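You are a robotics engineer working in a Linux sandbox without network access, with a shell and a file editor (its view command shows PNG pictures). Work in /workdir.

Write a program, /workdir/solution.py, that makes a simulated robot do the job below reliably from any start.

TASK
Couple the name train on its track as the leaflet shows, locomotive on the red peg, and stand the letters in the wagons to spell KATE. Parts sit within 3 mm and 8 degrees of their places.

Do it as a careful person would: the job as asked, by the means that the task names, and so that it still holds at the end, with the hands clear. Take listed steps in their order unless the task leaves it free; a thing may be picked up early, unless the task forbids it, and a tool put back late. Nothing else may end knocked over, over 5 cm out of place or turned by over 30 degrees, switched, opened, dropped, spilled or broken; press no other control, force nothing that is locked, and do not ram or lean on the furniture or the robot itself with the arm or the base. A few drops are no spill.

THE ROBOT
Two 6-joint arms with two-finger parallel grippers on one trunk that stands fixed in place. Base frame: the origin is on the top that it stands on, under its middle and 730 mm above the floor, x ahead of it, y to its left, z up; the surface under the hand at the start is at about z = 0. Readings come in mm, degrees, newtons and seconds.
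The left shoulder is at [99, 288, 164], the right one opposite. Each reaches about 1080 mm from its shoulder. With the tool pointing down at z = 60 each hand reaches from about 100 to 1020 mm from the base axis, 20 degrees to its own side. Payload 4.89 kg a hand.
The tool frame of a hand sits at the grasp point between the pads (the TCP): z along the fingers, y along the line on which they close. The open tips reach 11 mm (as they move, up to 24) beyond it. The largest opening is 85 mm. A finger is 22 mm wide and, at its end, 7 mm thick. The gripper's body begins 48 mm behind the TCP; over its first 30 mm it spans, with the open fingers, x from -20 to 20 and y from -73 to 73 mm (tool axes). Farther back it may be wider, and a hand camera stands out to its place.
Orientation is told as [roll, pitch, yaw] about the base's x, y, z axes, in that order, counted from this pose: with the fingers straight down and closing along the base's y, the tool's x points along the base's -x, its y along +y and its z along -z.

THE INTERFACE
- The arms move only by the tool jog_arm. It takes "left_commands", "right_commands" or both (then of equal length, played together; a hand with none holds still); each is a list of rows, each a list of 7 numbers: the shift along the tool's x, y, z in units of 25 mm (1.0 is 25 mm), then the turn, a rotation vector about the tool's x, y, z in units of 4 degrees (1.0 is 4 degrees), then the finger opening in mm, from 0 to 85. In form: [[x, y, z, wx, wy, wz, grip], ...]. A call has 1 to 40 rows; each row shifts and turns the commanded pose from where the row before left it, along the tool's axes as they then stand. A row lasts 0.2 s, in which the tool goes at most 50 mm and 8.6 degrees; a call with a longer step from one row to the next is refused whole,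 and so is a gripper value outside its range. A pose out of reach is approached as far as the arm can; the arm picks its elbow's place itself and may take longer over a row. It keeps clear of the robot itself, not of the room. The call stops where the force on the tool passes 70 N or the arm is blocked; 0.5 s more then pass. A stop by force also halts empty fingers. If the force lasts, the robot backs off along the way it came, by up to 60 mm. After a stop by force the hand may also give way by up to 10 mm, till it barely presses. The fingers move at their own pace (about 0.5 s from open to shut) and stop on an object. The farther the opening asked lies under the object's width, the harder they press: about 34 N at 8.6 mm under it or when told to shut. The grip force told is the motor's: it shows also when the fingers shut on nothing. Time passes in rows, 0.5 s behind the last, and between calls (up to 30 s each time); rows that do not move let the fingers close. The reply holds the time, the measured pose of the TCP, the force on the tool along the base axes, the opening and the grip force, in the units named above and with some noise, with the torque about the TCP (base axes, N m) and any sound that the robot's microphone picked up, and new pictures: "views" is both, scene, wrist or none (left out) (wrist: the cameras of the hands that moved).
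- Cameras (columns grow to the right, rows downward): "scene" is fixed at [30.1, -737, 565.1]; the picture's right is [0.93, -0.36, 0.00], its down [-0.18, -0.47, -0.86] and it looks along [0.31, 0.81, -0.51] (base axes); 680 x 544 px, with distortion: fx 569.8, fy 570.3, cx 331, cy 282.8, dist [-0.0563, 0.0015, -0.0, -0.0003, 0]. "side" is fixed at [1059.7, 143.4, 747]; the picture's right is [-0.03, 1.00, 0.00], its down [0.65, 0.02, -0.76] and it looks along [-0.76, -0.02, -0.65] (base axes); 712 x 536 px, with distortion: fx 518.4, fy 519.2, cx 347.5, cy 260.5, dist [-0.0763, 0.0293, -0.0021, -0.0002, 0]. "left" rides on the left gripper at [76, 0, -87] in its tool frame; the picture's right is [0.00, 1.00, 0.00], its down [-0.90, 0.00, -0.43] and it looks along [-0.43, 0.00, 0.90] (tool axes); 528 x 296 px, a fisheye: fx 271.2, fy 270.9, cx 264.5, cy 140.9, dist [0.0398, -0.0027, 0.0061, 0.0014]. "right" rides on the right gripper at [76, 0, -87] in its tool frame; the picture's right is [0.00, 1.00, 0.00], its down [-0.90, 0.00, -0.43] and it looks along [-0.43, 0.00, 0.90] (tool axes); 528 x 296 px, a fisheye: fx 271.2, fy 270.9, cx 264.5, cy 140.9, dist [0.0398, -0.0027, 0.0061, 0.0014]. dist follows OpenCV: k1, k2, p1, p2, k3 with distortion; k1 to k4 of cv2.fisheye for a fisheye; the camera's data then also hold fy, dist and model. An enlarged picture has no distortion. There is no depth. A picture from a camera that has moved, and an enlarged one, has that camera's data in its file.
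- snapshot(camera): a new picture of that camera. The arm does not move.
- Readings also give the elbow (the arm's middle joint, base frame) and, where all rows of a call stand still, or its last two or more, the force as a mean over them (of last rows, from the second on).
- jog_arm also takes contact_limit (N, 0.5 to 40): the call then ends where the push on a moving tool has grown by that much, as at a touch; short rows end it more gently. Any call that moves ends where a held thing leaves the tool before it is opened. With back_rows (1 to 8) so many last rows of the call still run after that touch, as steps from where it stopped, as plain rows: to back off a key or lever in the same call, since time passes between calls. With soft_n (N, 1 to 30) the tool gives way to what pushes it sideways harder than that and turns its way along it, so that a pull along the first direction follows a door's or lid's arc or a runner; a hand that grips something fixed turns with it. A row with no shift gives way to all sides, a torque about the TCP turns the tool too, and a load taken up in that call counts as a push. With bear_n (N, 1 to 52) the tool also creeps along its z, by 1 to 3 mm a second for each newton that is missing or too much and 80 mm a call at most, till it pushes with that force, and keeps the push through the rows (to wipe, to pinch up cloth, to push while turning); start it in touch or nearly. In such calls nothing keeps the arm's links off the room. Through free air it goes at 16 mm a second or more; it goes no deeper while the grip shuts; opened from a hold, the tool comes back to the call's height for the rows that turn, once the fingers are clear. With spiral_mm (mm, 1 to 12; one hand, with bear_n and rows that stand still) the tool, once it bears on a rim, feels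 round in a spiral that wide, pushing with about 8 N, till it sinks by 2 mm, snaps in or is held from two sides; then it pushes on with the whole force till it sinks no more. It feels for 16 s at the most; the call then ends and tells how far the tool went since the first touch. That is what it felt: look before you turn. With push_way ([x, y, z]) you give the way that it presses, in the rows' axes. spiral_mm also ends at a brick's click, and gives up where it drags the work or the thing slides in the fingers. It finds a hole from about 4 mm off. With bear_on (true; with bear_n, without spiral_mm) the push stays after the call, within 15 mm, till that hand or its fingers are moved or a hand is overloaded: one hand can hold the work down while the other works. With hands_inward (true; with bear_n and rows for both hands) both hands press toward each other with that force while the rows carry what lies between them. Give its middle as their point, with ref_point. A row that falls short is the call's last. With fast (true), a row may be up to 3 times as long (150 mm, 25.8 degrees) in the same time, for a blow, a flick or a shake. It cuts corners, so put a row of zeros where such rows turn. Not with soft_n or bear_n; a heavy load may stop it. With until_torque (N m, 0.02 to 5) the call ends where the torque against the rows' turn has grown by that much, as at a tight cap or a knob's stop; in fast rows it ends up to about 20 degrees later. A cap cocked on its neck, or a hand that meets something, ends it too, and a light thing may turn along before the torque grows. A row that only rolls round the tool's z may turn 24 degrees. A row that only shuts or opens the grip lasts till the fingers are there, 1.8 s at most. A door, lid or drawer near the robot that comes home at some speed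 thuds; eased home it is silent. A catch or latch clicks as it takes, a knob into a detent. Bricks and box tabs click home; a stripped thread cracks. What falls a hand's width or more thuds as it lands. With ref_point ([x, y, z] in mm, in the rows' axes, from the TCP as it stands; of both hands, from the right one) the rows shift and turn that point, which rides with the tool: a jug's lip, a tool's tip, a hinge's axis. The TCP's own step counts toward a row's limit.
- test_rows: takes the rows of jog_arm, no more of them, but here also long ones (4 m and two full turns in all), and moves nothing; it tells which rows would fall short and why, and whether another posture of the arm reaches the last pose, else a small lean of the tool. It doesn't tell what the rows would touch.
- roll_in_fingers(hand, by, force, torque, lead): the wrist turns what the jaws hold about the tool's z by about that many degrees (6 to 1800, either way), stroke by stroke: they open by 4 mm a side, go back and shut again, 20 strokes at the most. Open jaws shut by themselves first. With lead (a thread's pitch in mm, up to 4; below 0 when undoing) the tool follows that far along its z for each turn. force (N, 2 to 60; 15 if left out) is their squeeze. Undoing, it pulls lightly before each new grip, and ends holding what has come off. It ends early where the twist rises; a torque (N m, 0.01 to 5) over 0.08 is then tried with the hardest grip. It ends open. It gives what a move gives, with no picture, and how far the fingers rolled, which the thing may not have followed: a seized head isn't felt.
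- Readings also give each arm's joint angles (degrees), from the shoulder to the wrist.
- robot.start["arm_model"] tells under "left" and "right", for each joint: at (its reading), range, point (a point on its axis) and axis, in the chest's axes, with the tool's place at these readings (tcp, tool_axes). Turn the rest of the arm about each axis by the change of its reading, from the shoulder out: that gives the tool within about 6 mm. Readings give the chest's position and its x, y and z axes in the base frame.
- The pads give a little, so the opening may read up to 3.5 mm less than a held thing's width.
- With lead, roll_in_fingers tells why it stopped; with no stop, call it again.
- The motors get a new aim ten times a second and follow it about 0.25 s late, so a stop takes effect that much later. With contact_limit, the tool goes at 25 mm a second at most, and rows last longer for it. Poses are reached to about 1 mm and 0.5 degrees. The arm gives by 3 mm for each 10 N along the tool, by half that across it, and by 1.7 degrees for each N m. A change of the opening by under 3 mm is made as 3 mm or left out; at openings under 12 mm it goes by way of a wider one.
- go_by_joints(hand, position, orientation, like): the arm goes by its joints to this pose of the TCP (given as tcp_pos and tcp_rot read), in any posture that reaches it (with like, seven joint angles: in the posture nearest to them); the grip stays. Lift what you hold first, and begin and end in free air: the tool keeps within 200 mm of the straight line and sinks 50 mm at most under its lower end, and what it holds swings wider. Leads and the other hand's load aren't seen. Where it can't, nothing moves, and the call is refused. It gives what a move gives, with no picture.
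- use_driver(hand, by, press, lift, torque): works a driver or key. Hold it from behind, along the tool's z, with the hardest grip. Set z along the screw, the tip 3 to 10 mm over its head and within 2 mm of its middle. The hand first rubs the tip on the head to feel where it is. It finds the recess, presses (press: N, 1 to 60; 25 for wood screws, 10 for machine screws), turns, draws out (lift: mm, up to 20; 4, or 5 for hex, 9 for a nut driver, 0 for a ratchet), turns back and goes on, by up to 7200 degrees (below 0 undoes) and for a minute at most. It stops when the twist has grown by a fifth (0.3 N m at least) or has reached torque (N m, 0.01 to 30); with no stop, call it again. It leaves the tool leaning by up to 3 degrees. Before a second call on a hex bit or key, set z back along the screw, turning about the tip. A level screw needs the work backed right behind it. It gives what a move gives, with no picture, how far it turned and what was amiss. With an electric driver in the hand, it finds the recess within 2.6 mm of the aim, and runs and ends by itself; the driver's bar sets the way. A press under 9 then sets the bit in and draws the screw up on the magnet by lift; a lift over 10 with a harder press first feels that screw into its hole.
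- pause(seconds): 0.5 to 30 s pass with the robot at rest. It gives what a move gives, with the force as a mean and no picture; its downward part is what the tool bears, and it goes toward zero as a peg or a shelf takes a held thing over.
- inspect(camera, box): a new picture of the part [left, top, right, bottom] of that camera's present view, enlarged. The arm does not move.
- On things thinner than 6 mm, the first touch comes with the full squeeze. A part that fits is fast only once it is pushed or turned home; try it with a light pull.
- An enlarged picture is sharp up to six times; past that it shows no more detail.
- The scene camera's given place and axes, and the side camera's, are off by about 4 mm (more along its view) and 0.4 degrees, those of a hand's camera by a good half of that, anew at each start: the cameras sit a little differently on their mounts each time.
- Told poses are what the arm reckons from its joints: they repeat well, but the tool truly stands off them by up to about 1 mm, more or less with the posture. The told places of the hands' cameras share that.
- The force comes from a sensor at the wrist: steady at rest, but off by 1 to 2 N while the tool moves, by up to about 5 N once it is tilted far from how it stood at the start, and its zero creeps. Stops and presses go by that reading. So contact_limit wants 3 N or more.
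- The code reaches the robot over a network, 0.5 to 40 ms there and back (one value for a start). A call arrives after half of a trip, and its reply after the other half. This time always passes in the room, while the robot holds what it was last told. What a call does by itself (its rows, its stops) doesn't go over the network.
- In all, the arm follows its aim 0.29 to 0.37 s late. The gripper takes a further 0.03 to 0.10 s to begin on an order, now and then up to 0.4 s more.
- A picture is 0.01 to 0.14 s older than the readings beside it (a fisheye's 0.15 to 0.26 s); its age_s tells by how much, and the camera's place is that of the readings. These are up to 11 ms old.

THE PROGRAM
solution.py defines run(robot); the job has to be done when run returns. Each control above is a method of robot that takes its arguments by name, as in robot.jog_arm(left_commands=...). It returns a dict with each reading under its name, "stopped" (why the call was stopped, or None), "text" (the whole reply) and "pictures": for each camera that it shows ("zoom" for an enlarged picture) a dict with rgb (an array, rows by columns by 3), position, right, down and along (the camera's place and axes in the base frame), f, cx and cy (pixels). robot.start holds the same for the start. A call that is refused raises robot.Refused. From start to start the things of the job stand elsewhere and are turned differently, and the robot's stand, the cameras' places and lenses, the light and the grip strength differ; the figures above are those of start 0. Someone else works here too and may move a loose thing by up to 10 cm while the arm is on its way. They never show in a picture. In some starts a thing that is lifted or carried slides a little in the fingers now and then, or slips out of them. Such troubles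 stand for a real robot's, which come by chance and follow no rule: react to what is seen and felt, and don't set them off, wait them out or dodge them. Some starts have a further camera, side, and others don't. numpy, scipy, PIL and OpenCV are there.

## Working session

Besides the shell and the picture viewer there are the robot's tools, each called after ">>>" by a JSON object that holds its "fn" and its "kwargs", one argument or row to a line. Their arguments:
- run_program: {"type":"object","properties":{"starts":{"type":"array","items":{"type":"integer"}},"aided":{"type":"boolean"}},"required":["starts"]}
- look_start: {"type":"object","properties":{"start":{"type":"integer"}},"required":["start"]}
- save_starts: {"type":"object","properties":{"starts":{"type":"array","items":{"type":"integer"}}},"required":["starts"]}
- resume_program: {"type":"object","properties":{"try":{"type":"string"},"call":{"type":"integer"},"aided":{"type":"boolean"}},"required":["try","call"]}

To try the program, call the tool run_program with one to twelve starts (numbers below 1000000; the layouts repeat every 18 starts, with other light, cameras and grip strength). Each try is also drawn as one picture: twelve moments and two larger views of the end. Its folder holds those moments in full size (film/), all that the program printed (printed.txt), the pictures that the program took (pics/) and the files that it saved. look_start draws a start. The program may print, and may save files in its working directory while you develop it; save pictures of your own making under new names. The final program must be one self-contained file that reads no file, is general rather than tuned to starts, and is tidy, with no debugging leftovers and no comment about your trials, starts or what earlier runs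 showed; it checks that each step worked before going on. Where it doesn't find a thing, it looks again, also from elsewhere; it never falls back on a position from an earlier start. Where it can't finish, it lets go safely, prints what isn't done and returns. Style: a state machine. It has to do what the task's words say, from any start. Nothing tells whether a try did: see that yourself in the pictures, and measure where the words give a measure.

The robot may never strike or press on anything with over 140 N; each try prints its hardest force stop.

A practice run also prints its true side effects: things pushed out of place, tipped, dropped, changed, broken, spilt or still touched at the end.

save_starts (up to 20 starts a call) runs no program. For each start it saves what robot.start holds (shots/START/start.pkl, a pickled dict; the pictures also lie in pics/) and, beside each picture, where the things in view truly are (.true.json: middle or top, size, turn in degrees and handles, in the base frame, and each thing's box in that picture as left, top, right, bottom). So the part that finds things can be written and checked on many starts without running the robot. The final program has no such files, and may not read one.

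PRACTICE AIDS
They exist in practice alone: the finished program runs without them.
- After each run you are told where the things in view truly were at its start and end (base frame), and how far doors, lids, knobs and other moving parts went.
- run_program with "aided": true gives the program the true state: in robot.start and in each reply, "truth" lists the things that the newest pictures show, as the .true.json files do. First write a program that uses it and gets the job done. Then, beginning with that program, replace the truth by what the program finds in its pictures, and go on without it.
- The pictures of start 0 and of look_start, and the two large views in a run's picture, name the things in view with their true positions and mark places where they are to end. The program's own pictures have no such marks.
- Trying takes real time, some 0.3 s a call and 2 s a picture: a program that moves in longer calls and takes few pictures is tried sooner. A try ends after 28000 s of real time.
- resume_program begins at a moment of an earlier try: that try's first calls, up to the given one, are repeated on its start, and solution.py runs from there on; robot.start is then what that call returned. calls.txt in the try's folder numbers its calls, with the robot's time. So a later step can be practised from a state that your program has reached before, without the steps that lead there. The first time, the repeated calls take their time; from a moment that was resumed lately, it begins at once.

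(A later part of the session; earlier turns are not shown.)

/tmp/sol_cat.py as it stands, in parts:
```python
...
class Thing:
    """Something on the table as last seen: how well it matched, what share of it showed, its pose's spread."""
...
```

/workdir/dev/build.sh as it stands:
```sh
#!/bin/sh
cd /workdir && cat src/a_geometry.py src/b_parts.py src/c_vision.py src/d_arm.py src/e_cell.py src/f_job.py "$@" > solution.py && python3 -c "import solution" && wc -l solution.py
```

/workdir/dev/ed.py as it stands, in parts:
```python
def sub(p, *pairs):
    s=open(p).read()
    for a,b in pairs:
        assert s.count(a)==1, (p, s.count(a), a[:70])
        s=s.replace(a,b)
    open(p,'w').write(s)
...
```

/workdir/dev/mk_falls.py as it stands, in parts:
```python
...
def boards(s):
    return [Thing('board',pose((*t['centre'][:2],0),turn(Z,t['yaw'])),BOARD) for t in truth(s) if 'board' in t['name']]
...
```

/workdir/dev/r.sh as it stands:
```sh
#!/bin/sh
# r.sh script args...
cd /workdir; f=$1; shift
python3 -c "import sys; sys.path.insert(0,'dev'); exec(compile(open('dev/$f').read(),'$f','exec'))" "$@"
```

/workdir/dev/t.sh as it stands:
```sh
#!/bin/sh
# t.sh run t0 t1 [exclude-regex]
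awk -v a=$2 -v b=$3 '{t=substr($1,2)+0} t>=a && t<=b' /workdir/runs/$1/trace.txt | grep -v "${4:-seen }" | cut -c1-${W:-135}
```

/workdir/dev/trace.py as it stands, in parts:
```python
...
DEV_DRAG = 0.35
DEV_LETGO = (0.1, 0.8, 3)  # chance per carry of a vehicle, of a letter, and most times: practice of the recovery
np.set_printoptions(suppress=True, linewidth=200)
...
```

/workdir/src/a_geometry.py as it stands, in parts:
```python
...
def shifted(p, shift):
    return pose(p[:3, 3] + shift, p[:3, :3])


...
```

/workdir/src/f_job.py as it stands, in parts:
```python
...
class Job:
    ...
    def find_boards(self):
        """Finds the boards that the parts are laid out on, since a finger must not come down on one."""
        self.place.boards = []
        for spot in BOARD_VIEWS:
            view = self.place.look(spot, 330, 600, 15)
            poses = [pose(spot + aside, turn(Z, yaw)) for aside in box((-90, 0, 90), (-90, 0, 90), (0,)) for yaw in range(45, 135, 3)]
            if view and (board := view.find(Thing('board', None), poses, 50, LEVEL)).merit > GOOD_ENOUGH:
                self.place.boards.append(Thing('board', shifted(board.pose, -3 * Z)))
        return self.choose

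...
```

```bash
cd /workdir && python3 - <<'EOF'
import sys; sys.path.insert(0,'dev')
from ed import *
sub('src/f_job.py',("""                self.place.boards.append(Thing('board', shifted(board.pose, -3 * Z)))
""","""                # It counts as a little lower than it is, so that the fingers may come close to its top.
                self.place.boards.append(Thing('board', shifted(board.pose, -3 * Z)))
"""))
EOF
(dev/r.sh o_plan.py 0 1 2 3 4 5 6 7 8 > /tmp/p0.txt 2>&1 & dev/r.sh o_plan.py 9 10 11 12 13 14 15 16 17 > /tmp/p1.txt 2>&1; wait); cut -c1-220 /tmp/p0.txt /tmp/p1.txt; cat dev/o_drop.py | head -60
```

```text
0 12s l:l0.0(24) w:l0.0(90) w:r0.0(28) w:l0.0(48) w:l3.0(26) K:r0.0(64) A:r0.0(56) T:r0.0(64) E:r0.0(62)
1 11s l:l0.0(56) w:l0.0(70) w:l0.0(72) w:l0.0(60) w:r0.0(40) K:r0.0(56) A:r0.0(40) T:r0.0(58) E:r0.0(58)
2 11s l:l0.0(54) w:l0.0(58) w:l0.0(70) w:l0.0(76) w:r0.0(28) K:r0.0(56) A:r0.0(40) T:r0.0(58) E:r0.0(58)
3 10s l:l5.0(10) w:l0.0(72) w:l0.0(70) w:r2.3(24) w:r0.0(38) K:r0.0(60) A:l0.0(20) T:r0.0(60) E:r0.0(58)
4 10s l:l0.0(48) w:l0.0(76) w:l0.0(46) w:l0.0(60) w:l3.3(14) K:r0.0(60) A:r0.0(40) T:r0.0(58) E:r0.0(58)
5 11s l:l5.0(14) w:l0.0(78) w:l0.0(74) w:l0.0(56) w:r1.2(40) K:r0.0(58) A:r1.2(38) T:r0.0(58) E:r0.0(60)
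6 13s l:l0.0(28) w:r0.0(60) w:l0.0(66) w:r3.3(16) w:l0.0(38) K:r0.0(72) A:r0.0(60) T:r0.0(68) E:r0.0(70)
7 11s l:l0.0(42) w:l0.0(82) w:l0.0(76) w:r0.0(28) w:l0.0(42) K:r0.0(56) A:r0.0(40) T:r0.0(56) E:r0.0(58)
8 11s l:l0.0(62) w:l0.0(62) w:l0.0(70) w:l3.0(42) w:l0.0(40) K:r0.0(62) A:r0.0(56) T:r0.0(62) E:r0.0(62)
9 15s l:r0.0(28) w:l0.0(66) w:l0.0(48) w:r0.0(44) w:l0.0(62) K:r0.0(54) A:r2.3(24) T:r0.0(58) E:r0.0(58)
10 14s l:l0.0(44) w:l0.0(56) w:l0.0(86) w:l0.0(52) w:l5.0(18)>[180.  61.] w:r0.0(52) K:r0.0(52) A:r2.3(24) T:r0.0(58) E:r0.0(56)
11 16s l:l0.0(32) w:l0.0(48) w:l0.0(78) w:l1.2(40) w:l0.0(58) K:r0.0(60) A:r0.0(56) T:r0.0(58) E:r0.0(58)
12 10s l:l0.0(40) w:l0.0(70) w:l0.0(64) w:r1.2(32) w:l0.0(50) K:r0.0(62) A:l0.0(22) T:r0.0(62) E:r0.0(62)
13 11s l:l0.0(56) w:r0.0(54) w:l0.0(66) w:r0.0(30) w:l0.0(46) K:r0.0(60) A:r0.0(56) T:r0.0(58) E:r0.0(58)
14 12s l:l5.0(4)>[407. 295.] l:r5.0(16)>[301. 210.] l:l0.0(52) w:l0.0(60) w:l0.0(58) w:r2.3(6) w:l0.0(32) K:r0.0(66) A:r0.0(56) T:r0.0(62) E:r0.0(60)
15 10s l:l0.0(30) w:l0.0(74) w:r1.2(28) w:l0.0(52) w:l0.0(54) K:r0.0(66) A:l0.0(30) T:r0.0(60) E:r0.0(66)
16 10s l:l0.0(34) w:l0.0(86) w:l0.0(72) w:r1.2(38) w:l0.0(40) K:r0.0(62) A:r0.0(56) T:r0.0(64) E:r0.0(62)
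17 9s l:l0.0(52) w:r2.3(32) w:l1.2(38) w:l0.0(46) w:l1.2(36) K:r0.0(68) A:r0.0(56) T:r0.0(62) E:r0.0(58)
import sys; args=sys.argv[1:]; sys.argv=['x','no']
from mk_falls import *
import os; ONLY=eval(os.environ.get("ONLY","()")); V=os.environ.get('V')
falls=pickle.load(open(f'dev/falls{args[0]}.pkl','rb')); bad=blocked_n=n=0; T0=time.time()
def fallen(it):
    s,step,q=falls[it]; job=stage(s,step); job.part.pose=q
    if hasattr(job.place,'boards'): job.place.boards=[Thing('board',shifted(b.pose,-3*Z)) for b in boards(s)]
    for spot in SPOTS:
        for b in boards(s):
            c=apply(inverse(b.pose),box((spot[0]-48,spot[0]+48),(spot[1]-48,spot[1]+48),(6,))); inside=b.shape.distance(c)<0
            if inside.any() and not (inside.all() and b.pose[1,3]>0): job.place.clutter[spot]=1
    return job,s,step
if __name__=='__main__':
  for it in ONLY or range(len(falls)):
    job,s,step=fallen(it); P=job.place; part=job.part; B=boards(s); n+=1
    out=[f'{it} L{s} st{step} {part.kind} {part.middle.round()} up{part.pose[2,:3].round(1)}']; t0=time.time(); ok=False; blocked=0
    for rep in range(10):
        st=job.make_plan()
        if st!=job.pick:
            out.append(f'FAIL rooms '+' '.join(f'{t.kind}:{t.room_to(part.balls):.0f}' for t in P.fixtures+P.loose+B if t is not part and t.room_to(part.balls)<30)); break
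        G=job.plan.grasp; tool=part.pose@G.tool; out.append(f"{job.plan.hand.side[0]}{G.width:.0f}/{G.cost:.0f}")
        if min(b.room_to(carried(tool,finger_balls(round(w)))) for b in B for w in (G.width,G.opening))<-1.5:
            out[-1]+='x'; blocked+=1; continue
        if job.plan.stop is None: ok=True; break
        if not G.width:
            out[-1]+=f' drag{(job.plan.stop-part.pose)[:2,3].round()} lean{angle_between(tool[:3,2],-Z):.0f}'; part.pose=job.plan.stop
            part.pose=drop(part,[t for t in P.fixtures+P.loose+B if t is not part],np.zeros(3),np.zeros(3),np.random.default_rng(0)); continue
        S=job.plan.stop; rest=part.shape.rests[(part.shape.rests@S[2,:3]).argmax()]; part.pose=part.shape.lying(apply(S,part.shape.middle)[:2],swing(S[:3,:3]@rest,Z)@S[:3,:3]); out[-1]+=f'>{part.tilt:.0f}'
        if any(b.room_to(np.array([[*part.middle[:2],5,0]]))<0 for b in B): part.pose[2,3]+=12
    bad+=not ok; blocked_n+=blocked>0
    if not ok or blocked>1 or time.time()-t0>15 or V: print(f'{time.time()-t0:.0f}s',*out,flush=True)
  print('bad',bad,'blocked',blocked_n,'of',n,round(time.time()-T0),'s')
```

```bash
cd /workdir && (dev/r.sh o_drop.py 1 > /tmp/d1.txt 2>&1 & dev/r.sh o_drop.py 2 > /tmp/d2.txt 2>&1; wait); echo done
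```

```text
Still running in the background as job /tmp/bash_jobs.1000/e2ac018c7488 (pid 9396).
```

```bash
cd /workdir && tail -n 8 /tmp/d1.txt /tmp/d2.txt | cut -c1-200; grep -c FAIL /tmp/d1.txt /tmp/d2.txt; sed -i 's/^DEV_DRAG = .*/DEV_DRAG = 0.0/; s/^DEV_LETGO = (0.1, 0.8, 3)/DEV_LETGO = (0.25, 0.6, 3)/' dev/trace.py; dev/build.sh dev/trace.py; rm -f trace.txt
```

```text
==> /tmp/d1.txt <==
17s 131 L7 st7 T [ 413. -175.   16.] up[ 0.  -0.9 -0.5] r9/9>180 l8/5>90 l8/2
19s 142 L8 st5 K [355.  88.  16.] up[-0.4  0.9  0.3] l51/10>90 l51/6>90 l8/5>0 l8/0
26s 143 L8 st5 K [439.  20.  18.] up[ 0.  -0.8 -0.6] l0/1 drag[39. 10.] lean0 l34/10>90 l51/6>90 r8/4
31s 145 L8 st6 A [438.  41.  16.] up[-0.3  0.8 -0.5] l0/0 drag[40.  0.] lean0 l34/10>90 l51/6>107 l8/5>0 l8/0
17s 215 L12 st7 T [248. -97.  13.] up[ 0.   0.9 -0.4] l0/1 drag[-40.   0.] lean0 r34/5
20s 251 L14 st7 T [ 437. -134.   12.] up[-0.  -0.9 -0.3] l51/9>90 l8/5>0 r8/0
15s 268 L15 st7 T [379. -43.   4.] up[ 0. -1. -0.] l51/9>90 r34/5
bad 0 blocked 0 of 306 1423 s

==> /tmp/d2.txt <==
15s 195 L11 st6 A [ 260. -372.   16.] up[ 0. -1.  0.] r51/9>90 l51/6>107 l8/5>0 l8/0
17s 210 L12 st5 K [ 331. -121.   17.] up[0.  0.8 0.6] r0/2 drag[40.  0.] lean0 l34/11>0 l8/0
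19s 211 L12 st5 K [345. -33.  17.] up[ 1. -0.  0.] l8/10>0 l8/0
18s 240 L14 st2 wagon [335. 126.  15.] up[-0.  0. -1.] r46/9>113 r46/6>0 l26/0
18s 261 L15 st5 K [387.   7.   4.] up[-0. -1.  0.] r51/9>90 r51/6>90 r8/4
16s 274 L16 st2 wagon [462. 204.  15.] up[-0.  0. -1.] l46/9>113 r46/6>0 l26/0
15s 297 L17 st6 A [ 368. -115.   11.] up[ 1.  -0.  -0.3] r8/9>107 l8/5>0 l8/0
bad 0 blocked 1 of 306 1566 s
/tmp/d1.txt:0
/tmp/d2.txt:0
1987 solution.py
```

>>> {"fn": "run_program", "kwargs": {
  "starts": [90,91,92,93,94,95,96,97,98,99,100,104]
}}

```text
start 90: the program ran to its end; ended at 1147 s after 634 calls; force stops 0; side effects: none; picture: runs/019_start90/film.png
truly, at the start (base frame, mm): train track middle [348.0, 42.0, 17.0], turned -86.0 degrees; toy locomotive middle [562.0, 325.0, 33.0], turned -140.0 degrees; toy wagon middle [231.0, 320.0, 21.0], turned -168.0 degrees; toy wagon middle [321.0, 425.0, 27.0], turned -177.0 degrees; toy wagon middle [350.0, 510.0, 20.0], turned -120.0 degrees; toy wagon middle [251.0, 23.0, 15.0], turned 83.0 degrees; purple letter middle [450.0, -265.0, 30.0], turned -90.0 degrees; red letter middle [375.0, -265.0, 30.0], turned -90.0 degrees; green letter middle [375.0, -365.0, 30.0], turned -90.0 degrees; yellow letter middle [300.0, -365.0, 30.0], turned -90.0 degrees; name train leaflet middle [611.0, 10.0, 133.0], turned -90.0 degrees; wagon board middle [380.0, 378.0, 6.0], turned -85.0 degrees; pink letter middle [450.0, -365.0, 30.0], turned -90.0 degrees; letter board middle [370.0, -315.0, 6.0], turned -90.0 degrees; teal letter middle [300.0, -265.0, 30.0], turned -90.0 degrees
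truly, at the end (base frame, mm): train track middle [348.0, 43.0, 17.0], turned -86.0 degrees; toy locomotive middle [341.0, 168.0, 40.0], turned -87.0 degrees; toy wagon middle [350.0, 35.0, 26.0], turned -86.0 degrees; toy wagon middle [353.0, -27.0, 26.0], turned -86.0 degrees; toy wagon middle [357.0, -89.0, 26.0], turned -87.0 degrees; toy wagon middle [345.0, 96.0, 26.0], turned -86.0 degrees; purple letter middle [358.0, -90.0, 58.0], turned -87.0 degrees; red letter middle [345.0, 95.0, 58.0], turned -86.0 degrees; green letter middle [354.0, -27.0, 58.0], turned -86.0 degrees; yellow letter middle [350.0, 34.0, 58.0], turned -86.0 degrees
[205] practice let go of locomotive at [ 344. -168.]
[205] recover step 0: practice
[487] recover step 3: the arm was stopped on its way
[633] practice let go of K at [ 320. -126.]
[633] recover step 5: practice
[803] practice let go of T at [484. 185.]
[803] recover step 7: practice
[856] recover step 7: the arm was stopped on its way
[981] recover step 7: the arm was stopped on its way
end t=1148 calls=634 views=154 real=4611 cpu=238 tries=[1, 3, 1, 1, 2, 1, 2, 1, 5, 1] placed=9 rss=210

start 91: the program ran to its end; ended at 1075 s after 590 calls; force stops 0; side effects: none; picture: runs/019_start91/film.png
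truly, at the start (base frame, mm): train track middle [395.0, -65.0, 17.0], turned -92.0 degrees; toy locomotive middle [436.0, 221.0, 41.0], turned -149.0 degrees; toy wagon middle [273.0, 258.0, 27.0], turned 41.0 degrees; toy wagon middle [466.0, 365.0, 27.0], turned 97.0 degrees; toy wagon middle [248.0, 63.0, 15.0], turned -49.0 degrees; toy wagon middle [251.0, 364.0, 27.0], turned 148.0 degrees; purple letter middle [450.0, -365.0, 30.0], turned -90.0 degrees; red letter middle [375.0, -365.0, 30.0], turned -90.0 degrees; green letter middle [375.0, -465.0, 30.0], turned -90.0 degrees; yellow letter middle [300.0, -465.0, 30.0], turned -90.0 degrees; name train leaflet middle [623.0, -98.0, 133.0], turned -90.0 degrees; pink letter middle [450.0, -465.0, 30.0], turned -90.0 degrees; letter board middle [370.0, -415.0, 6.0], turned -90.0 degrees; teal letter middle [300.0, -365.0, 30.0], turned -90.0 degrees; wagon board middle [372.0, 271.0, 6.0], turned -95.0 degrees; green lead plug middle [369.0, -602.0, 7.0], turned -90.0 degrees
truly, at the end (base frame, mm): train track middle [395.0, -65.0, 17.0], turned -92.0 degrees; toy locomotive middle [398.0, 60.0, 40.0], turned -91.0 degrees; toy wagon middle [396.0, -73.0, 26.0], turned -92.0 degrees; toy wagon middle [394.0, -136.0, 26.0], turned -91.0 degrees; toy wagon middle [397.0, -12.0, 26.0], turned -91.0 degrees; toy wagon middle [392.0, -198.0, 26.0], turned -92.0 degrees; purple letter middle [392.0, -198.0, 58.0], turned -92.0 degrees; red letter middle [397.0, -13.0, 58.0], turned -91.0 degrees; green letter middle [394.0, -137.0, 58.0], turned -91.0 degrees; yellow letter middle [396.0, -74.0, 58.0], turned 88.0 degrees
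[399] practice let go of wagon at [ 495. -139.]
[399] recover step 4: practice
[573] practice let go of K at [ 357. -147.]
[573] recover step 5: practice
[728] practice let go of A at [447.   4.]
[728] recover step 6: practice
end t=1075 calls=590 views=140 real=4159 cpu=188 tries=[1, 1, 1, 1, 1, 4, 3, 5, 1, 1] placed=9 rss=202

start 92: the program ran to its end; ended at 1218 s after 649 calls; force stops 0; side effects: none; picture: runs/019_start92/film.png
truly, at the start (base frame, mm): train track middle [391.0, -80.0, 17.0], turned -96.0 degrees; toy locomotive middle [470.0, 247.0, 41.0], turned 17.0 degrees; toy wagon middle [210.0, 138.0, 20.0], turned -75.0 degrees; toy wagon middle [304.0, 204.0, 27.0], turned 135.0 degrees; toy wagon middle [253.0, 373.0, 20.0], turned -136.0 degrees; toy wagon middle [353.0, 318.0, 27.0], turned -43.0 degrees; purple letter middle [450.0, -365.0, 30.0], turned -90.0 degrees; red letter middle [375.0, -365.0, 30.0], turned -90.0 degrees; green letter middle [375.0, -465.0, 30.0], turned -90.0 degrees; yellow letter middle [300.0, -465.0, 30.0], turned -90.0 degrees; name train leaflet middle [613.0, -61.0, 133.0], turned -91.0 degrees; pink letter middle [450.0, -465.0, 30.0], turned -90.0 degrees; wagon board middle [354.0, 245.0, 6.0], turned -87.0 degrees; letter board middle [370.0, -415.0, 6.0], turned -90.0 degrees; green lead plug middle [369.0, -602.0, 7.0], turned -90.0 degrees; teal letter middle [300.0, -365.0, 30.0], turned -90.0 degrees
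truly, at the end (base frame, mm): train track middle [391.0, -80.0, 17.0], turned -96.0 degrees; toy locomotive middle [404.0, 44.0, 40.0], turned -96.0 degrees; toy wagon middle [376.0, -212.0, 26.0], turned -96.0 degrees; toy wagon middle [397.0, -28.0, 26.0], turned -96.0 degrees; toy wagon middle [390.0, -90.0, 26.0], turned -96.0 degrees; toy wagon middle [383.0, -151.0, 26.0], turned -97.0 degrees; purple letter middle [375.0, -213.0, 58.0], turned -96.0 degrees; red letter middle [397.0, -28.0, 58.0], turned -96.0 degrees; green letter middle [383.0, -151.0, 58.0], turned -97.0 degrees; yellow letter middle [390.0, -90.0, 58.0], turned -96.0 degrees
[251] practice let go of wagon at [ 242. -281.]
[251] recover step 1: practice
[352] recover step 2: the fingers did not close on the part as meant
[369] over step 2: the part is no longer where it was
[502] over step 3: the part is no longer where it was
[543] search step 4: 
[695] practice let go of wagon at [ 335. -176.]
[695] recover step 4: practice
[937] practice let go of A at [ 422. -267.]
[937] recover step 6: practice
end t=1218 calls=649 views=148 real=4618 cpu=248 tries=[1, 1, 2, 4, 2, 7, 1, 4, 1, 1] placed=9 rss=204

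start 93: the program ran to its end; ended at 915 s after 374 calls; force stops 0; side effects: train engine on the floor; picture: runs/019_start93/film.png
truly, at the start (base frame, mm): train track middle [346.0, -15.0, 17.0], turned 82.0 degrees; toy locomotive middle [333.0, 526.0, 17.0], turned 169.0 degrees; toy wagon middle [258.0, 358.0, 27.0], turned -99.0 degrees; toy wagon middle [152.0, 87.0, 15.0], turned -26.0 degrees; toy wagon middle [171.0, 280.0, 20.0], turned -1.0 degrees; toy wagon middle [152.0, 171.0, 15.0], turned 90.0 degrees; purple letter middle [378.0, -308.0, 30.0], turned -84.0 degrees; red letter middle [304.0, -315.0, 30.0], turned -84.0 degrees; green letter middle [314.0, -415.0, 30.0], turned -84.0 degrees; yellow letter middle [239.0, -422.0, 30.0], turned -84.0 degrees; name train leaflet middle [567.0, -82.0, 133.0], turned -91.0 degrees; wagon board middle [327.0, 316.0, 6.0], turned -93.0 degrees; pink letter middle [388.0, -408.0, 30.0], turned -84.0 degrees; letter board middle [304.0, -366.0, 6.0], turned -84.0 degrees
truly, at the end (base frame, mm): train track middle [346.0, -15.0, 17.0], turned 82.0 degrees; toy locomotive middle [612.0, 1139.0, -713.0], turned -47.0 degrees; toy wagon middle [258.0, 358.0, 27.0], turned -99.0 degrees; toy wagon middle [152.0, 87.0, 15.0], turned -26.0 degrees; toy wagon middle [171.0, 280.0, 20.0], turned -1.0 degrees; toy wagon middle [152.0, 171.0, 15.0], turned 90.0 degrees; purple letter middle [378.0, -308.0, 30.0], turned -84.0 degrees; red letter middle [304.0, -315.0, 30.0], turned -84.0 degrees; green letter middle [314.0, -415.0, 30.0], turned -84.0 degrees; yellow letter middle [239.0, -422.0, 30.0], turned -84.0 degrees
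[204] practice let go of locomotive at [311. 447.]
[204] recover step 0: practice
[228] search step 0: practice
[429] search step 0: the part was not found
[663] search step 0: the part was not found
Not done: locomotive: the part was not found
Not done: wagon 1: an earlier step was not done
Not done: wagon 2: an earlier step was not done
Not done: wagon 3: an earlier step was not done
Not done: wagon 4: an earlier step was not done
Not done: letter K: an earlier step was not done
Not done: letter A: an earlier step was not done
Not done: letter T: an earlier step was not done
Not done: letter E: an earlier step was not done
end t=915 calls=374 views=110 real=3609 cpu=423 tries=[1, 4] placed=0 rss=203

start 94: the program ran to its end; ended at 894 s after 474 calls; force stops 0; side effects: none; picture: runs/019_start94/film.png
truly, at the start (base frame, mm): train track middle [337.0, -134.0, 17.0], turned 41.0 degrees; toy locomotive middle [505.0, 281.0, 34.0], turned -37.0 degrees; toy wagon middle [463.0, 138.0, 16.0], turned 88.0 degrees; toy wagon middle [390.0, 361.0, 27.0], turned 104.0 degrees; toy wagon middle [298.0, 352.0, 27.0], turned -84.0 degrees; toy wagon middle [181.0, 355.0, 20.0], turned -67.0 degrees; purple letter middle [450.0, -365.0, 30.0], turned -90.0 degrees; red letter middle [375.0, -365.0, 30.0], turned -90.0 degrees; green letter middle [375.0, -465.0, 30.0], turned -90.0 degrees; yellow letter middle [300.0, -465.0, 30.0], turned -90.0 degrees; pink letter middle [450.0, -465.0, 30.0], turned -90.0 degrees; name train leaflet middle [614.0, -86.0, 133.0], turned -91.0 degrees; letter board middle [370.0, -415.0, 6.0], turned -90.0 degrees; green lead plug middle [369.0, -602.0, 7.0], turned -90.0 degrees; teal letter middle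 [300.0, -365.0, 30.0], turned -90.0 degrees; green lead plug middle [369.0, -678.0, 7.0], turned -90.0 degrees
truly, at the end (base frame, mm): train track middle [337.0, -134.0, 17.0], turned 41.0 degrees; toy locomotive middle [242.0, -215.0, 40.0], turned 41.0 degrees; toy wagon middle [296.0, -168.0, 26.0], turned 40.0 degrees; toy wagon middle [391.0, -88.0, 26.0], turned 41.0 degrees; toy wagon middle [344.0, -128.0, 26.0], turned 40.0 degrees; toy wagon middle [437.0, -47.0, 26.0], turned 40.0 degrees; purple letter middle [438.0, -47.0, 58.0], turned 40.0 degrees; red letter middle [297.0, -167.0, 58.0], turned 40.0 degrees; green letter middle [392.0, -87.0, 58.0], turned 41.0 degrees; yellow letter middle [345.0, -128.0, 58.0], turned -140.0 degrees
[494] practice let go of A at [512.  43.]
[494] recover step 6: practice
[706] practice let go of T at [488. 114.]
[706] recover step 7: practice
end t=894 calls=474 views=119 real=3659 cpu=169 tries=[1, 1, 1, 1, 1, 1, 1, 4, 3, 1] placed=9 rss=210

start 95: the program ran to its end; ended at 882 s after 490 calls; force stops 0; side effects: none; picture: runs/019_start95/film.png
truly, at the start (base frame, mm): train track middle [340.0, -83.0, 17.0], turned -95.0 degrees; toy locomotive middle [492.0, 450.0, 17.0], turned -168.0 degrees; toy wagon middle [500.0, 256.0, 27.0], turned 123.0 degrees; toy wagon middle [454.0, 168.0, 27.0], turned -3.0 degrees; toy wagon middle [247.0, 312.0, 20.0], turned -74.0 degrees; toy wagon middle [322.0, 300.0, 27.0], turned 111.0 degrees; purple letter middle [435.0, -364.0, 30.0], turned -91.0 degrees; red letter middle [360.0, -362.0, 30.0], turned -91.0 degrees; green letter middle [357.0, -462.0, 30.0], turned -91.0 degrees; yellow letter middle [282.0, -460.0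, 30.0], turned -91.0 degrees; name train leaflet middle [618.0, -109.0, 133.0], turned -89.0 degrees; wagon board middle [394.0, 259.0, 6.0], turned -90.0 degrees; pink letter middle [432.0, -463.0, 30.0], turned -91.0 degrees; letter board middle [353.0, -412.0, 6.0], turned -91.0 degrees
truly, at the end (base frame, mm): train track middle [340.0, -83.0, 17.0], turned -95.0 degrees; toy locomotive middle [350.0, 41.0, 40.0], turned -94.0 degrees; toy wagon middle [345.0, -31.0, 26.0], turned -95.0 degrees; toy wagon middle [335.0, -154.0, 26.0], turned -94.0 degrees; toy wagon middle [330.0, -215.0, 26.0], turned -96.0 degrees; toy wagon middle [340.0, -92.0, 26.0], turned -95.0 degrees; purple letter middle [330.0, -216.0, 58.0], turned -96.0 degrees; red letter middle [345.0, -32.0, 58.0], turned -95.0 degrees; green letter middle [335.0, -155.0, 58.0], turned -94.0 degrees; yellow letter middle [339.0, -93.0, 58.0], turned 85.0 degrees
[242] over step 1: the part is no longer where it was
[297] over step 2: the part is no longer where it was
[502] recover step 6: the fingers met something on their way to the part
[542] practice let go of A at [384. -86.]
[542] recover step 6: practice
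[703] practice let go of T at [305. -91.]
[703] recover step 7: practice
end t=882 calls=490 views=130 real=3556 cpu=194 tries=[1, 1, 2, 2, 1, 1, 1, 4, 2, 1] placed=9 rss=214

start 96: the program ran to its end; ended at 1075 s after 544 calls; force stops 0; side effects: none; picture: runs/019_start96/film.png
truly, at the start (base frame, mm): train track middle [356.0, 85.0, 17.0], turned -84.0 degrees; toy locomotive middle [467.0, 521.0, 41.0], turned 129.0 degrees; toy wagon middle [214.0, 182.0, 15.0], turned 152.0 degrees; toy wagon middle [240.0, 432.0, 20.0], turned -87.0 degrees; toy wagon middle [307.0, 504.0, 27.0], turned -97.0 degrees; toy wagon middle [433.0, 378.0, 27.0], turned 128.0 degrees; purple letter middle [450.0, -215.0, 30.0], turned -90.0 degrees; red letter middle [375.0, -215.0, 30.0], turned -90.0 degrees; green letter middle [375.0, -315.0, 30.0], turned -90.0 degrees; yellow letter middle [300.0, -315.0, 30.0], turned -90.0 degrees; pink letter middle [450.0, -315.0, 30.0], turned -90.0 degrees; name train leaflet middle [620.0, 58.0, 133.0], turned -91.0 degrees; letter board middle [370.0, -265.0, 6.0], turned -90.0 degrees; teal letter middle [300.0, -215.0, 30.0], turned -90.0 degrees
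truly, at the end (base frame, mm): train track middle [356.0, 85.0, 17.0], turned -84.0 degrees; toy locomotive middle [452.0, 212.0, 29.0], turned -85.0 degrees; toy wagon middle [458.0, 141.0, 15.0], turned -85.0 degrees; toy wagon middle [180.0, 3.0, 15.0], turned -50.0 degrees; toy wagon middle [368.0, -15.0, 28.0], turned -93.0 degrees; toy wagon middle [458.0, 80.0, 15.0], turned -96.0 degrees; purple letter middle [450.0, -215.0, 30.0], turned -90.0 degrees; red letter middle [458.0, 140.0, 47.0], turned -85.0 degrees; green letter middle [441.0, -103.0, 4.0], turned 14.0 degrees; yellow letter middle [212.0, 91.0, 26.0], turned -99.0 degrees; name train leaflet middle [621.0, 58.0, 133.0], turned -91.0 degrees; wagon board middle [395.0, 434.0, 6.0], turned -76.0 degrees
[189] over step 0: the part is no longer where it was
[193] over step 0: the part is no longer where it was
[576] practice let go of T at [419. -14.]
[576] recover step 7: practice
[647] over step 0: the part is no longer where it was
[656] over step 0: the part is no longer where it was
[688] practice let go of locomotive at [497. 227.]
[688] recover step 0: practice
[716] over step 0: the part is no longer where it was
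[856] over step 1: the part did not stay in its place
[883] over step 2: the part is no longer where it was
[900] over step 2: the part is no longer where it was
[979] recover step 2: the train is not where it was
[1075] over step 0: the part is no longer where it was
dev abort
end t=1075 calls=544 views=129 real=4312 cpu=284 tries=[1, 12, 3, 5, 1, 1, 1, 1, 1] placed=0 rss=210

start 97: the program ran to its end; ended at 841 s after 450 calls; force stops 0; side effects: none; picture: runs/019_start97/film.png
truly, at the start (base frame, mm): train track middle [370.0, -90.0, 17.0], turned -90.0 degrees; toy locomotive middle [469.0, 43.0, 29.0], turned -87.0 degrees; toy wagon middle [359.0, 409.0, 21.0], turned 140.0 degrees; toy wagon middle [300.0, 204.0, 27.0], turned 39.0 degrees; toy wagon middle [229.0, 385.0, 27.0], turned 66.0 degrees; toy wagon middle [284.0, -71.0, 15.0], turned 0.0 degrees; purple letter middle [443.0, -363.0, 30.0], turned -91.0 degrees; red letter middle [368.0, -361.0, 30.0], turned -91.0 degrees; green letter middle [365.0, -461.0, 30.0], turned -91.0 degrees; yellow letter middle [290.0, -459.0, 30.0], turned -91.0 degrees; pink letter middle [440.0, -463.0, 30.0], turned -91.0 degrees; name train leaflet middle [621.0, -73.0, 133.0], turned -90.0 degrees; letter board middle [361.0, -411.0, 6.0], turned -91.0 degrees; wagon board middle [336.0, 279.0, 6.0], turned -89.0 degrees; teal letter middle [293.0, -360.0, 30.0], turned -91.0 degrees; green lead plug middle [369.0, -602.0, 7.0], turned -90.0 degrees
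truly, at the end (base frame, mm): train track middle [370.0, -90.0, 17.0], turned -90.0 degrees; toy locomotive middle [370.0, 35.0, 40.0], turned -91.0 degrees; toy wagon middle [370.0, -223.0, 26.0], turned -90.0 degrees; toy wagon middle [369.0, -37.0, 26.0], turned -89.0 degrees; toy wagon middle [370.0, -161.0, 26.0], turned -91.0 degrees; toy wagon middle [370.0, -99.0, 26.0], turned -90.0 degrees; purple letter middle [370.0, -225.0, 58.0], turned -90.0 degrees; red letter middle [369.0, -38.0, 58.0], turned -89.0 degrees; green letter middle [371.0, -161.0, 58.0], turned -91.0 degrees; yellow letter middle [370.0, -99.0, 58.0], turned -90.0 degrees
[211] practice let go of locomotive at [507. 119.]
[211] recover step 0: practice
[300] practice let go of wagon at [ 399. -294.]
[300] recover step 1: practice
[586] practice let go of K at [ 319. -245.]
[586] recover step 5: practice
end t=841 calls=450 views=115 real=3529 cpu=171 tries=[1, 2, 2, 1, 1, 1, 2, 1, 1, 1] placed=9 rss=214

start 98: the program ran to its end; ended at 1720 s after 898 calls; force stops 0; side effects: none; picture: runs/019_start98/film.png
truly, at the start (base frame, mm): train track middle [399.0, 15.0, 17.0], turned -87.0 degrees; toy locomotive middle [266.0, 49.0, 29.0], turned -21.0 degrees; toy wagon middle [370.0, 272.0, 27.0], turned -29.0 degrees; toy wagon middle [223.0, 202.0, 15.0], turned -85.0 degrees; toy wagon middle [451.0, 402.0, 27.0], turned -164.0 degrees; toy wagon middle [403.0, 499.0, 15.0], turned -39.0 degrees; purple letter middle [450.0, -265.0, 30.0], turned -90.0 degrees; red letter middle [375.0, -265.0, 30.0], turned -90.0 degrees; green letter middle [375.0, -365.0, 30.0], turned -90.0 degrees; yellow letter middle [300.0, -365.0, 30.0], turned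 -90.0 degrees; name train leaflet middle [621.0, 31.0, 133.0], turned -90.0 degrees; wagon board middle [368.0, 349.0, 6.0], turned -91.0 degrees; pink letter middle [450.0, -365.0, 30.0], turned -90.0 degrees; letter board middle [370.0, -315.0, 6.0], turned -90.0 degrees; teal letter middle [300.0, -265.0, 30.0], turned -90.0 degrees
truly, at the end (base frame, mm): train track middle [397.0, 11.0, 17.0], turned -86.0 degrees; toy locomotive middle [388.0, 136.0, 40.0], turned -86.0 degrees; toy wagon middle [393.0, 65.0, 26.0], turned -85.0 degrees; toy wagon middle [398.0, 4.0, 26.0], turned -87.0 degrees; toy wagon middle [401.0, -58.0, 26.0], turned -86.0 degrees; toy wagon middle [406.0, -119.0, 26.0], turned -86.0 degrees; purple letter middle [450.0, -265.0, 30.0], turned -90.0 degrees; red letter middle [273.0, 191.0, 17.0], turned 94.0 degrees; green letter middle [375.0, -365.0, 30.0], turned -90.0 degrees; yellow letter middle [300.0, -365.0, 30.0], turned -90.0 degrees
[207] practice let go of locomotive at [ 358. -103.]
[207] recover step 0: practice
[252] recover step 0: the train is not where it was
[284] recover step 0: the arm was stopped on its way
[362] recover step 0: the train is not where it was
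[396] recover step 0: the train is not where it was
[470] recover step 0: the train is not where it was
[503] recover step 0: the train is not where it was
[580] recover step 0: the train is not where it was
[621] recover step 0: the train is not where it was
[704] recover step 0: the arm was stopped on its way
[838] recover step 0: the train is not where it was
[882] recover step 0: the train is not where it was
[958] recover step 0: the train is not where it was
[992] recover step 0: the train is not where it was
[1049] drag
[1052] recover step 0: the fingers met something on their way to the part
[1090] recover step 0: the train is not where it was
[1128] recover step 0: the train is not where it was
[1211] recover step 0: the arm was stopped on its way
[1238] find_track step 0: the arm was stopped on its way
[1571] practice let go of K at [442. -20.]
[1571] recover step 5: practice
[1675] recover step 5: the arm was stopped on its way
[1713] recover step 5: the arm was stopped on its way
dev abort
end t=1720 calls=898 views=196 real=6683 cpu=341 tries=[1, 14, 1, 1, 1, 1, 4] placed=5 rss=205

start 99: the program ran to its end; ended at 1318 s after 643 calls; force stops 0; side effects: train wagon4 on the floor; picture: runs/019_start99/film.png
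truly, at the start (base frame, mm): train track middle [315.0, -75.0, 17.0], turned -83.0 degrees; toy locomotive middle [138.0, 219.0, 33.0], turned 27.0 degrees; toy wagon middle [185.0, 100.0, 15.0], turned -144.0 degrees; toy wagon middle [505.0, 215.0, 15.0], turned 83.0 degrees; toy wagon middle [207.0, 321.0, 27.0], turned -148.0 degrees; toy wagon middle [347.0, 404.0, 15.0], turned 158.0 degrees; purple letter middle [400.0, -365.0, 30.0], turned -90.0 degrees; red letter middle [325.0, -365.0, 30.0], turned -90.0 degrees; green letter middle [325.0, -465.0, 30.0], turned -90.0 degrees; yellow letter middle [250.0, -465.0, 30.0], turned -90.0 degrees; name train leaflet middle [560.0, -90.0, 133.0], turned -90.0 degrees; pink letter middle [400.0, -465.0, 30.0], turned -90.0 degrees; letter board middle [320.0, -415.0, 6.0], turned -90.0 degrees; teal letter middle [250.0, -365.0, 30.0], turned -90.0 degrees; wagon board middle [308.0, 255.0, 6.0], turned -86.0 degrees; green lead plug middle [319.0, -602.0, 7.0], turned -90.0 degrees
truly, at the end (base frame, mm): train track middle [315.0, -75.0, 17.0], turned -83.0 degrees; toy locomotive middle [301.0, 49.0, 40.0], turned -83.0 degrees; toy wagon middle [310.0, -22.0, 26.0], turned -84.0 degrees; toy wagon middle [317.0, -83.0, 26.0], turned -83.0 degrees; toy wagon middle [324.0, -145.0, 26.0], turned -83.0 degrees; toy wagon middle [1174.0, 1420.0, -715.0], turned 105.0 degrees; purple letter middle [400.0, -365.0, 30.0], turned -90.0 degrees; red letter middle [310.0, -23.0, 58.0], turned -84.0 degrees; green letter middle [325.0, -146.0, 58.0], turned -83.0 degrees; yellow letter middle [317.0, -85.0, 58.0], turned -83.0 degrees
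[295] recover step 2: the arm was stopped on its way
[326] recover step 2: the arm was stopped on its way
[534] recover step 4: the arm was stopped on its way
[560] search step 4: the arm was stopped on its way
[729] search step 4: the part was not found
[923] search step 4: the part was not found
Not done: wagon 4: the part was not found
Not done: letter E: an earlier step was not done
end t=1318 calls=643 views=175 real=4884 cpu=393 tries=[1, 1, 1, 4, 1, 4, 1, 1, 1] placed=7 rss=206

start 100: the program ran to its end; ended at 994 s after 536 calls; force stops 0; side effects: none; picture: runs/019_start100/film.png
truly, at the start (base frame, mm): train track middle [306.0, -90.0, 17.0], turned -85.0 degrees; toy locomotive middle [403.0, 44.0, 29.0], turned 75.0 degrees; toy wagon middle [177.0, 359.0, 20.0], turned 53.0 degrees; toy wagon middle [313.0, 343.0, 27.0], turned -92.0 degrees; toy wagon middle [188.0, 65.0, 15.0], turned -51.0 degrees; toy wagon middle [333.0, 184.0, 27.0], turned 30.0 degrees; purple letter middle [400.0, -365.0, 30.0], turned -90.0 degrees; red letter middle [325.0, -365.0, 30.0], turned -90.0 degrees; green letter middle [325.0, -465.0, 30.0], turned -90.0 degrees; yellow letter middle [250.0, -465.0, 30.0], turned -90.0 degrees; name train leaflet middle [566.0, -106.0, 133.0], turned -90.0 degrees; pink letter middle [400.0, -465.0, 30.0], turned -90.0 degrees; letter board middle [320.0, -415.0, 6.0], turned -90.0 degrees; green lead plug middle [319.0, -602.0, 7.0], turned -90.0 degrees; green lead plug middle [319.0, -678.0, 7.0], turned -90.0 degrees; teal letter middle [250.0, -365.0, 30.0], turned -90.0 degrees
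truly, at the end (base frame, mm): train track middle [306.0, -90.0, 17.0], turned -85.0 degrees; toy locomotive middle [294.0, 34.0, 40.0], turned -84.0 degrees; toy wagon middle [318.0, -221.0, 26.0], turned -85.0 degrees; toy wagon middle [313.0, -160.0, 26.0], turned -85.0 degrees; toy wagon middle [301.0, -38.0, 26.0], turned -86.0 degrees; toy wagon middle [307.0, -99.0, 26.0], turned -84.0 degrees; purple letter middle [319.0, -223.0, 58.0], turned -85.0 degrees; red letter middle [301.0, -39.0, 58.0], turned -86.0 degrees; green letter middle [313.0, -161.0, 58.0], turned -84.0 degrees; yellow letter middle [307.0, -99.0, 58.0], turned 96.0 degrees
[466] practice let go of K at [455. -86.]
[466] recover step 5: practice
[614] practice let go of A at [ 266. -231.]
[614] recover step 6: practice
[862] practice let go of E at [ 463. -151.]
[862] recover step 8: practice
end t=994 calls=536 views=125 real=3974 cpu=188 tries=[1, 1, 1, 1, 1, 2, 3, 4, 1, 3] placed=9 rss=204

start 104: the program ran to its end; ended at 1076 s after 602 calls; force stops 0; side effects: none; picture: runs/019_start104/film.png
truly, at the start (base frame, mm): train track middle [396.0, 8.0, 17.0], turned -94.0 degrees; toy locomotive middle [541.0, 328.0, 17.0], turned 28.0 degrees; toy wagon middle [366.0, 474.0, 27.0], turned -30.0 degrees; toy wagon middle [312.0, 332.0, 27.0], turned -120.0 degrees; toy wagon middle [211.0, 426.0, 21.0], turned 179.0 degrees; toy wagon middle [212.0, 237.0, 16.0], turned 79.0 degrees; purple letter middle [450.0, -265.0, 30.0], turned -90.0 degrees; red letter middle [375.0, -265.0, 30.0], turned -90.0 degrees; green letter middle [375.0, -365.0, 30.0], turned -90.0 degrees; yellow letter middle [300.0, -365.0, 30.0], turned -90.0 degrees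; name train leaflet middle [621.0, -8.0, 133.0], turned -90.0 degrees; pink letter middle [450.0, -365.0, 30.0], turned -90.0 degrees; letter board middle [370.0, -315.0, 6.0], turned -90.0 degrees; teal letter middle [300.0, -265.0, 30.0], turned -90.0 degrees; wagon board middle [355.0, 375.0, 6.0], turned -94.0 degrees
truly, at the end (base frame, mm): train track middle [397.0, 8.0, 17.0], turned -94.0 degrees; toy locomotive middle [406.0, 133.0, 40.0], turned -94.0 degrees; toy wagon middle [387.0, -124.0, 26.0], turned -94.0 degrees; toy wagon middle [397.0, -1.0, 26.0], turned -94.0 degrees; toy wagon middle [392.0, -63.0, 26.0], turned -94.0 degrees; toy wagon middle [401.0, 61.0, 26.0], turned -94.0 degrees; purple letter middle [387.0, -125.0, 58.0], turned -94.0 degrees; red letter middle [401.0, 60.0, 58.0], turned -94.0 degrees; green letter middle [392.0, -64.0, 58.0], turned -94.0 degrees; yellow letter middle [396.0, -2.0, 58.0], turned 86.0 degrees
[546] practice let go of A at [ 272. -172.]
[546] recover step 6: practice
[800] practice let go of T at [358. 115.]
[800] recover step 7: practice
[950] practice let go of E at [362.  62.]
[950] recover step 8: practice
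end t=1076 calls=602 views=147 real=4195 cpu=205 tries=[1, 2, 1, 1, 1, 1, 1, 5, 3, 2] placed=9 rss=208
```

```bash
cd /workdir; W=190 dev/t.sh 019_start99 270 335 "  fit\|seen \|  find"; echo ...; W=190 dev/t.sh 019_start99 500 562 "  fit\|  find"
```

```text
[273]   travel left [446. 238. 187.] tilt 20 True
[274]   grip 85 -> 85.0 F [-0.2, -0.3, 0.1]
[274]   view 37
[274] MAKE_PLAN step 2 call 135 wagon [502.7 210.1  15.5] yaw 82.8 tilt 0.3 up [-0.  0.  1.]
[274] PICK step 2 call 137 left w26 o48 cost 0.0 z [ 0.  0. -1.] x [-1.  0.  0.] stop None
[282]   travel left [503. 211.  99.] tilt 0 True
[282]   view 38
[284]   feel left to [504.  211.   78.7] off [-0.1 -0.4 -0.6] F [0.1, 0.9, 0.6]
[288]   feel left to [503.9 211.   43.7] off [ 0.6 -0.3 -0.2] F [0.0, -0.6, 0.6]
[290]   grip 0 -> 25.9 F [-0.8, 0.1, 0.8]
[292]   feel left to [503.9 211.   57.7] off [ 0.2 -0.4 -0.7] F [-0.4, 0.5, -0.5]
[292] PUT_IN_PLACE step 2 call 144 
[295]   STOPPED stopped in row 12 (left hand): the held thing left the tool; the commanded pose is now the measured one
[295] RECOVER step 2 call 146 the arm was stopped on its way
[297] LOOK_ROUND step 2 call 148 
[301]   travel left [371. 164. 359.] tilt 6 True
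[302]   grip 85 -> 85.0 F [-0.2, -0.2, -0.5]
[302]   view 39
[302] CHOOSE step 2 call 152 
[302] EXAMINE step 2 call 152 wagon [490.  177.5  18.7] yaw 133.3 tilt 113.6 up [-0.   -0.92 -0.4 ]
[306]   travel left [430. 149. 189.] tilt 20 True
[306]   view 40
[306] MAKE_PLAN step 2 call 155 wagon [490.5 176.9  18.1] yaw 133.3 tilt 112.9 up [-0.   -0.92 -0.39]
[306] PICK step 2 call 157 left w73.9 o85.0 cost 5.0 z [0.   0.71 0.71] x [ 0.   -0.71  0.71] stop [314. 181.  24.]
[312]   travel left [509. 195.  76.] tilt 22 True
[312]   view 41
[315]   feel left to [505.  189.6  58. ] off [-0.8  0.2 -0. ] F [-0.2, 0.5, 0.4]
[319]   feel left to [495.4 180.7  25.5] off [-0.6 -0.   1.1] F [-0.1, 0.2, 0.0]
[321]   grip 0 -> 73.6 F [-0.1, 0.6, -0.1]
[323]   feel left to [494.8 180.7  40.6] off [ 0.2 -0.1 -0.4] F [0.0, 0.8, -0.8]
[323] SET_DOWN step 2 call 164 
[326]   STOPPED stopped in row 15 (left hand): the held thing left the tool; the commanded pose is now the measured one
[326] RECOVER step 2 call 166 the arm was stopped on its way
[328]   grip 10 -> 10.0 F [-0.5, 0.4, -0.3]
[332]   feel left to [324.9 179.3 107. ] off [-0.3  0.4 -0.3] F [-0.6, 0.9, -1.6]
[333] LOOK_ROUND step 2 call 170 
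...
[502]   feel right to [ 322.2 -150.9  107. ] off [-0.5  0.2 -2.5] F [0.4, 1.0, -0.5]
[502]   view 64
[502]   home? True wagon [ 0.12  0.57  0.47  0.   -0.2   0.23]
[502] ACCEPT step 3 call 260 
[502] CHOOSE step 3 call 260 
[502] EXAMINE step 4 call 260 wagon [352.4 403.6  16.1] yaw 158.1 tilt 0.6 up [-0.01 -0.01  1.  ]
[508]   travel right [ 125. -150.  650.] tilt 0 True
[513]   travel left [295. 370. 187.] tilt 20 True
[513]   view 65
[513]     seen wagon [344.9 399.   14.9] yaw 158.1 tilt 0.4 s0.70 sh1.00
[513] MAKE_PLAN step 4 call 265 wagon [344.9 399.   15. ] yaw 158.1 tilt 0.4 up [-0.01  0.    1.  ]
[513] PICK step 4 call 267 left w26 o48 cost 0.0 z [ 0.  0. -1.] x [-1.  0.  0.] stop None
[521]   travel left [344. 400.  99.] tilt 0 True
[521]   view 66
[524]   feel left to [344.6 400.1  79.3] off [ 0.  -0.8  0.3] F [-0.1, 0.0, 0.2]
[528]   feel left to [344.5 399.9  44.3] off [ 0.3 -0.4  0.1] F [-1.2, 0.1, 0.8]
[529]   grip 0 -> 25.9 F [-1.1, 0.5, 0.6]
[532]   feel left to [344.5 400.   58.3] off [ 0.5 -0.5  0.7] F [-0.4, -0.1, -0.5]
[532] PUT_IN_PLACE step 4 call 274 
[534]   STOPPED stopped in row 8 (left hand): the held thing left the tool; the commanded pose is now the measured one
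[534] RECOVER step 4 call 276 the arm was stopped on its way
[535]   SOUND ['heard: thud, thud, thud']
[536] LOOK_ROUND step 4 call 278 
[540]   travel left [428. 287. 359.] tilt 6 True
[541]   grip 85 -> 85.0 F [-0.4, 0.9, -1.1]
[541]   view 67
[544]   travel left [376. 241. 359.] tilt 6 True
[544]   view 68
[548]   travel left [491. 346. 359.] tilt 6 True
[548]   view 69
[553]   travel left [448. 123. 359.] tilt 6 True
[553]   view 70
[560]   travel left [407. 484. 359.] tilt 6 True
[560]   view 71
[560] CHOOSE step 4 call 294 
[560] SEARCH step 4 call 294 the arm was stopped on its way
```

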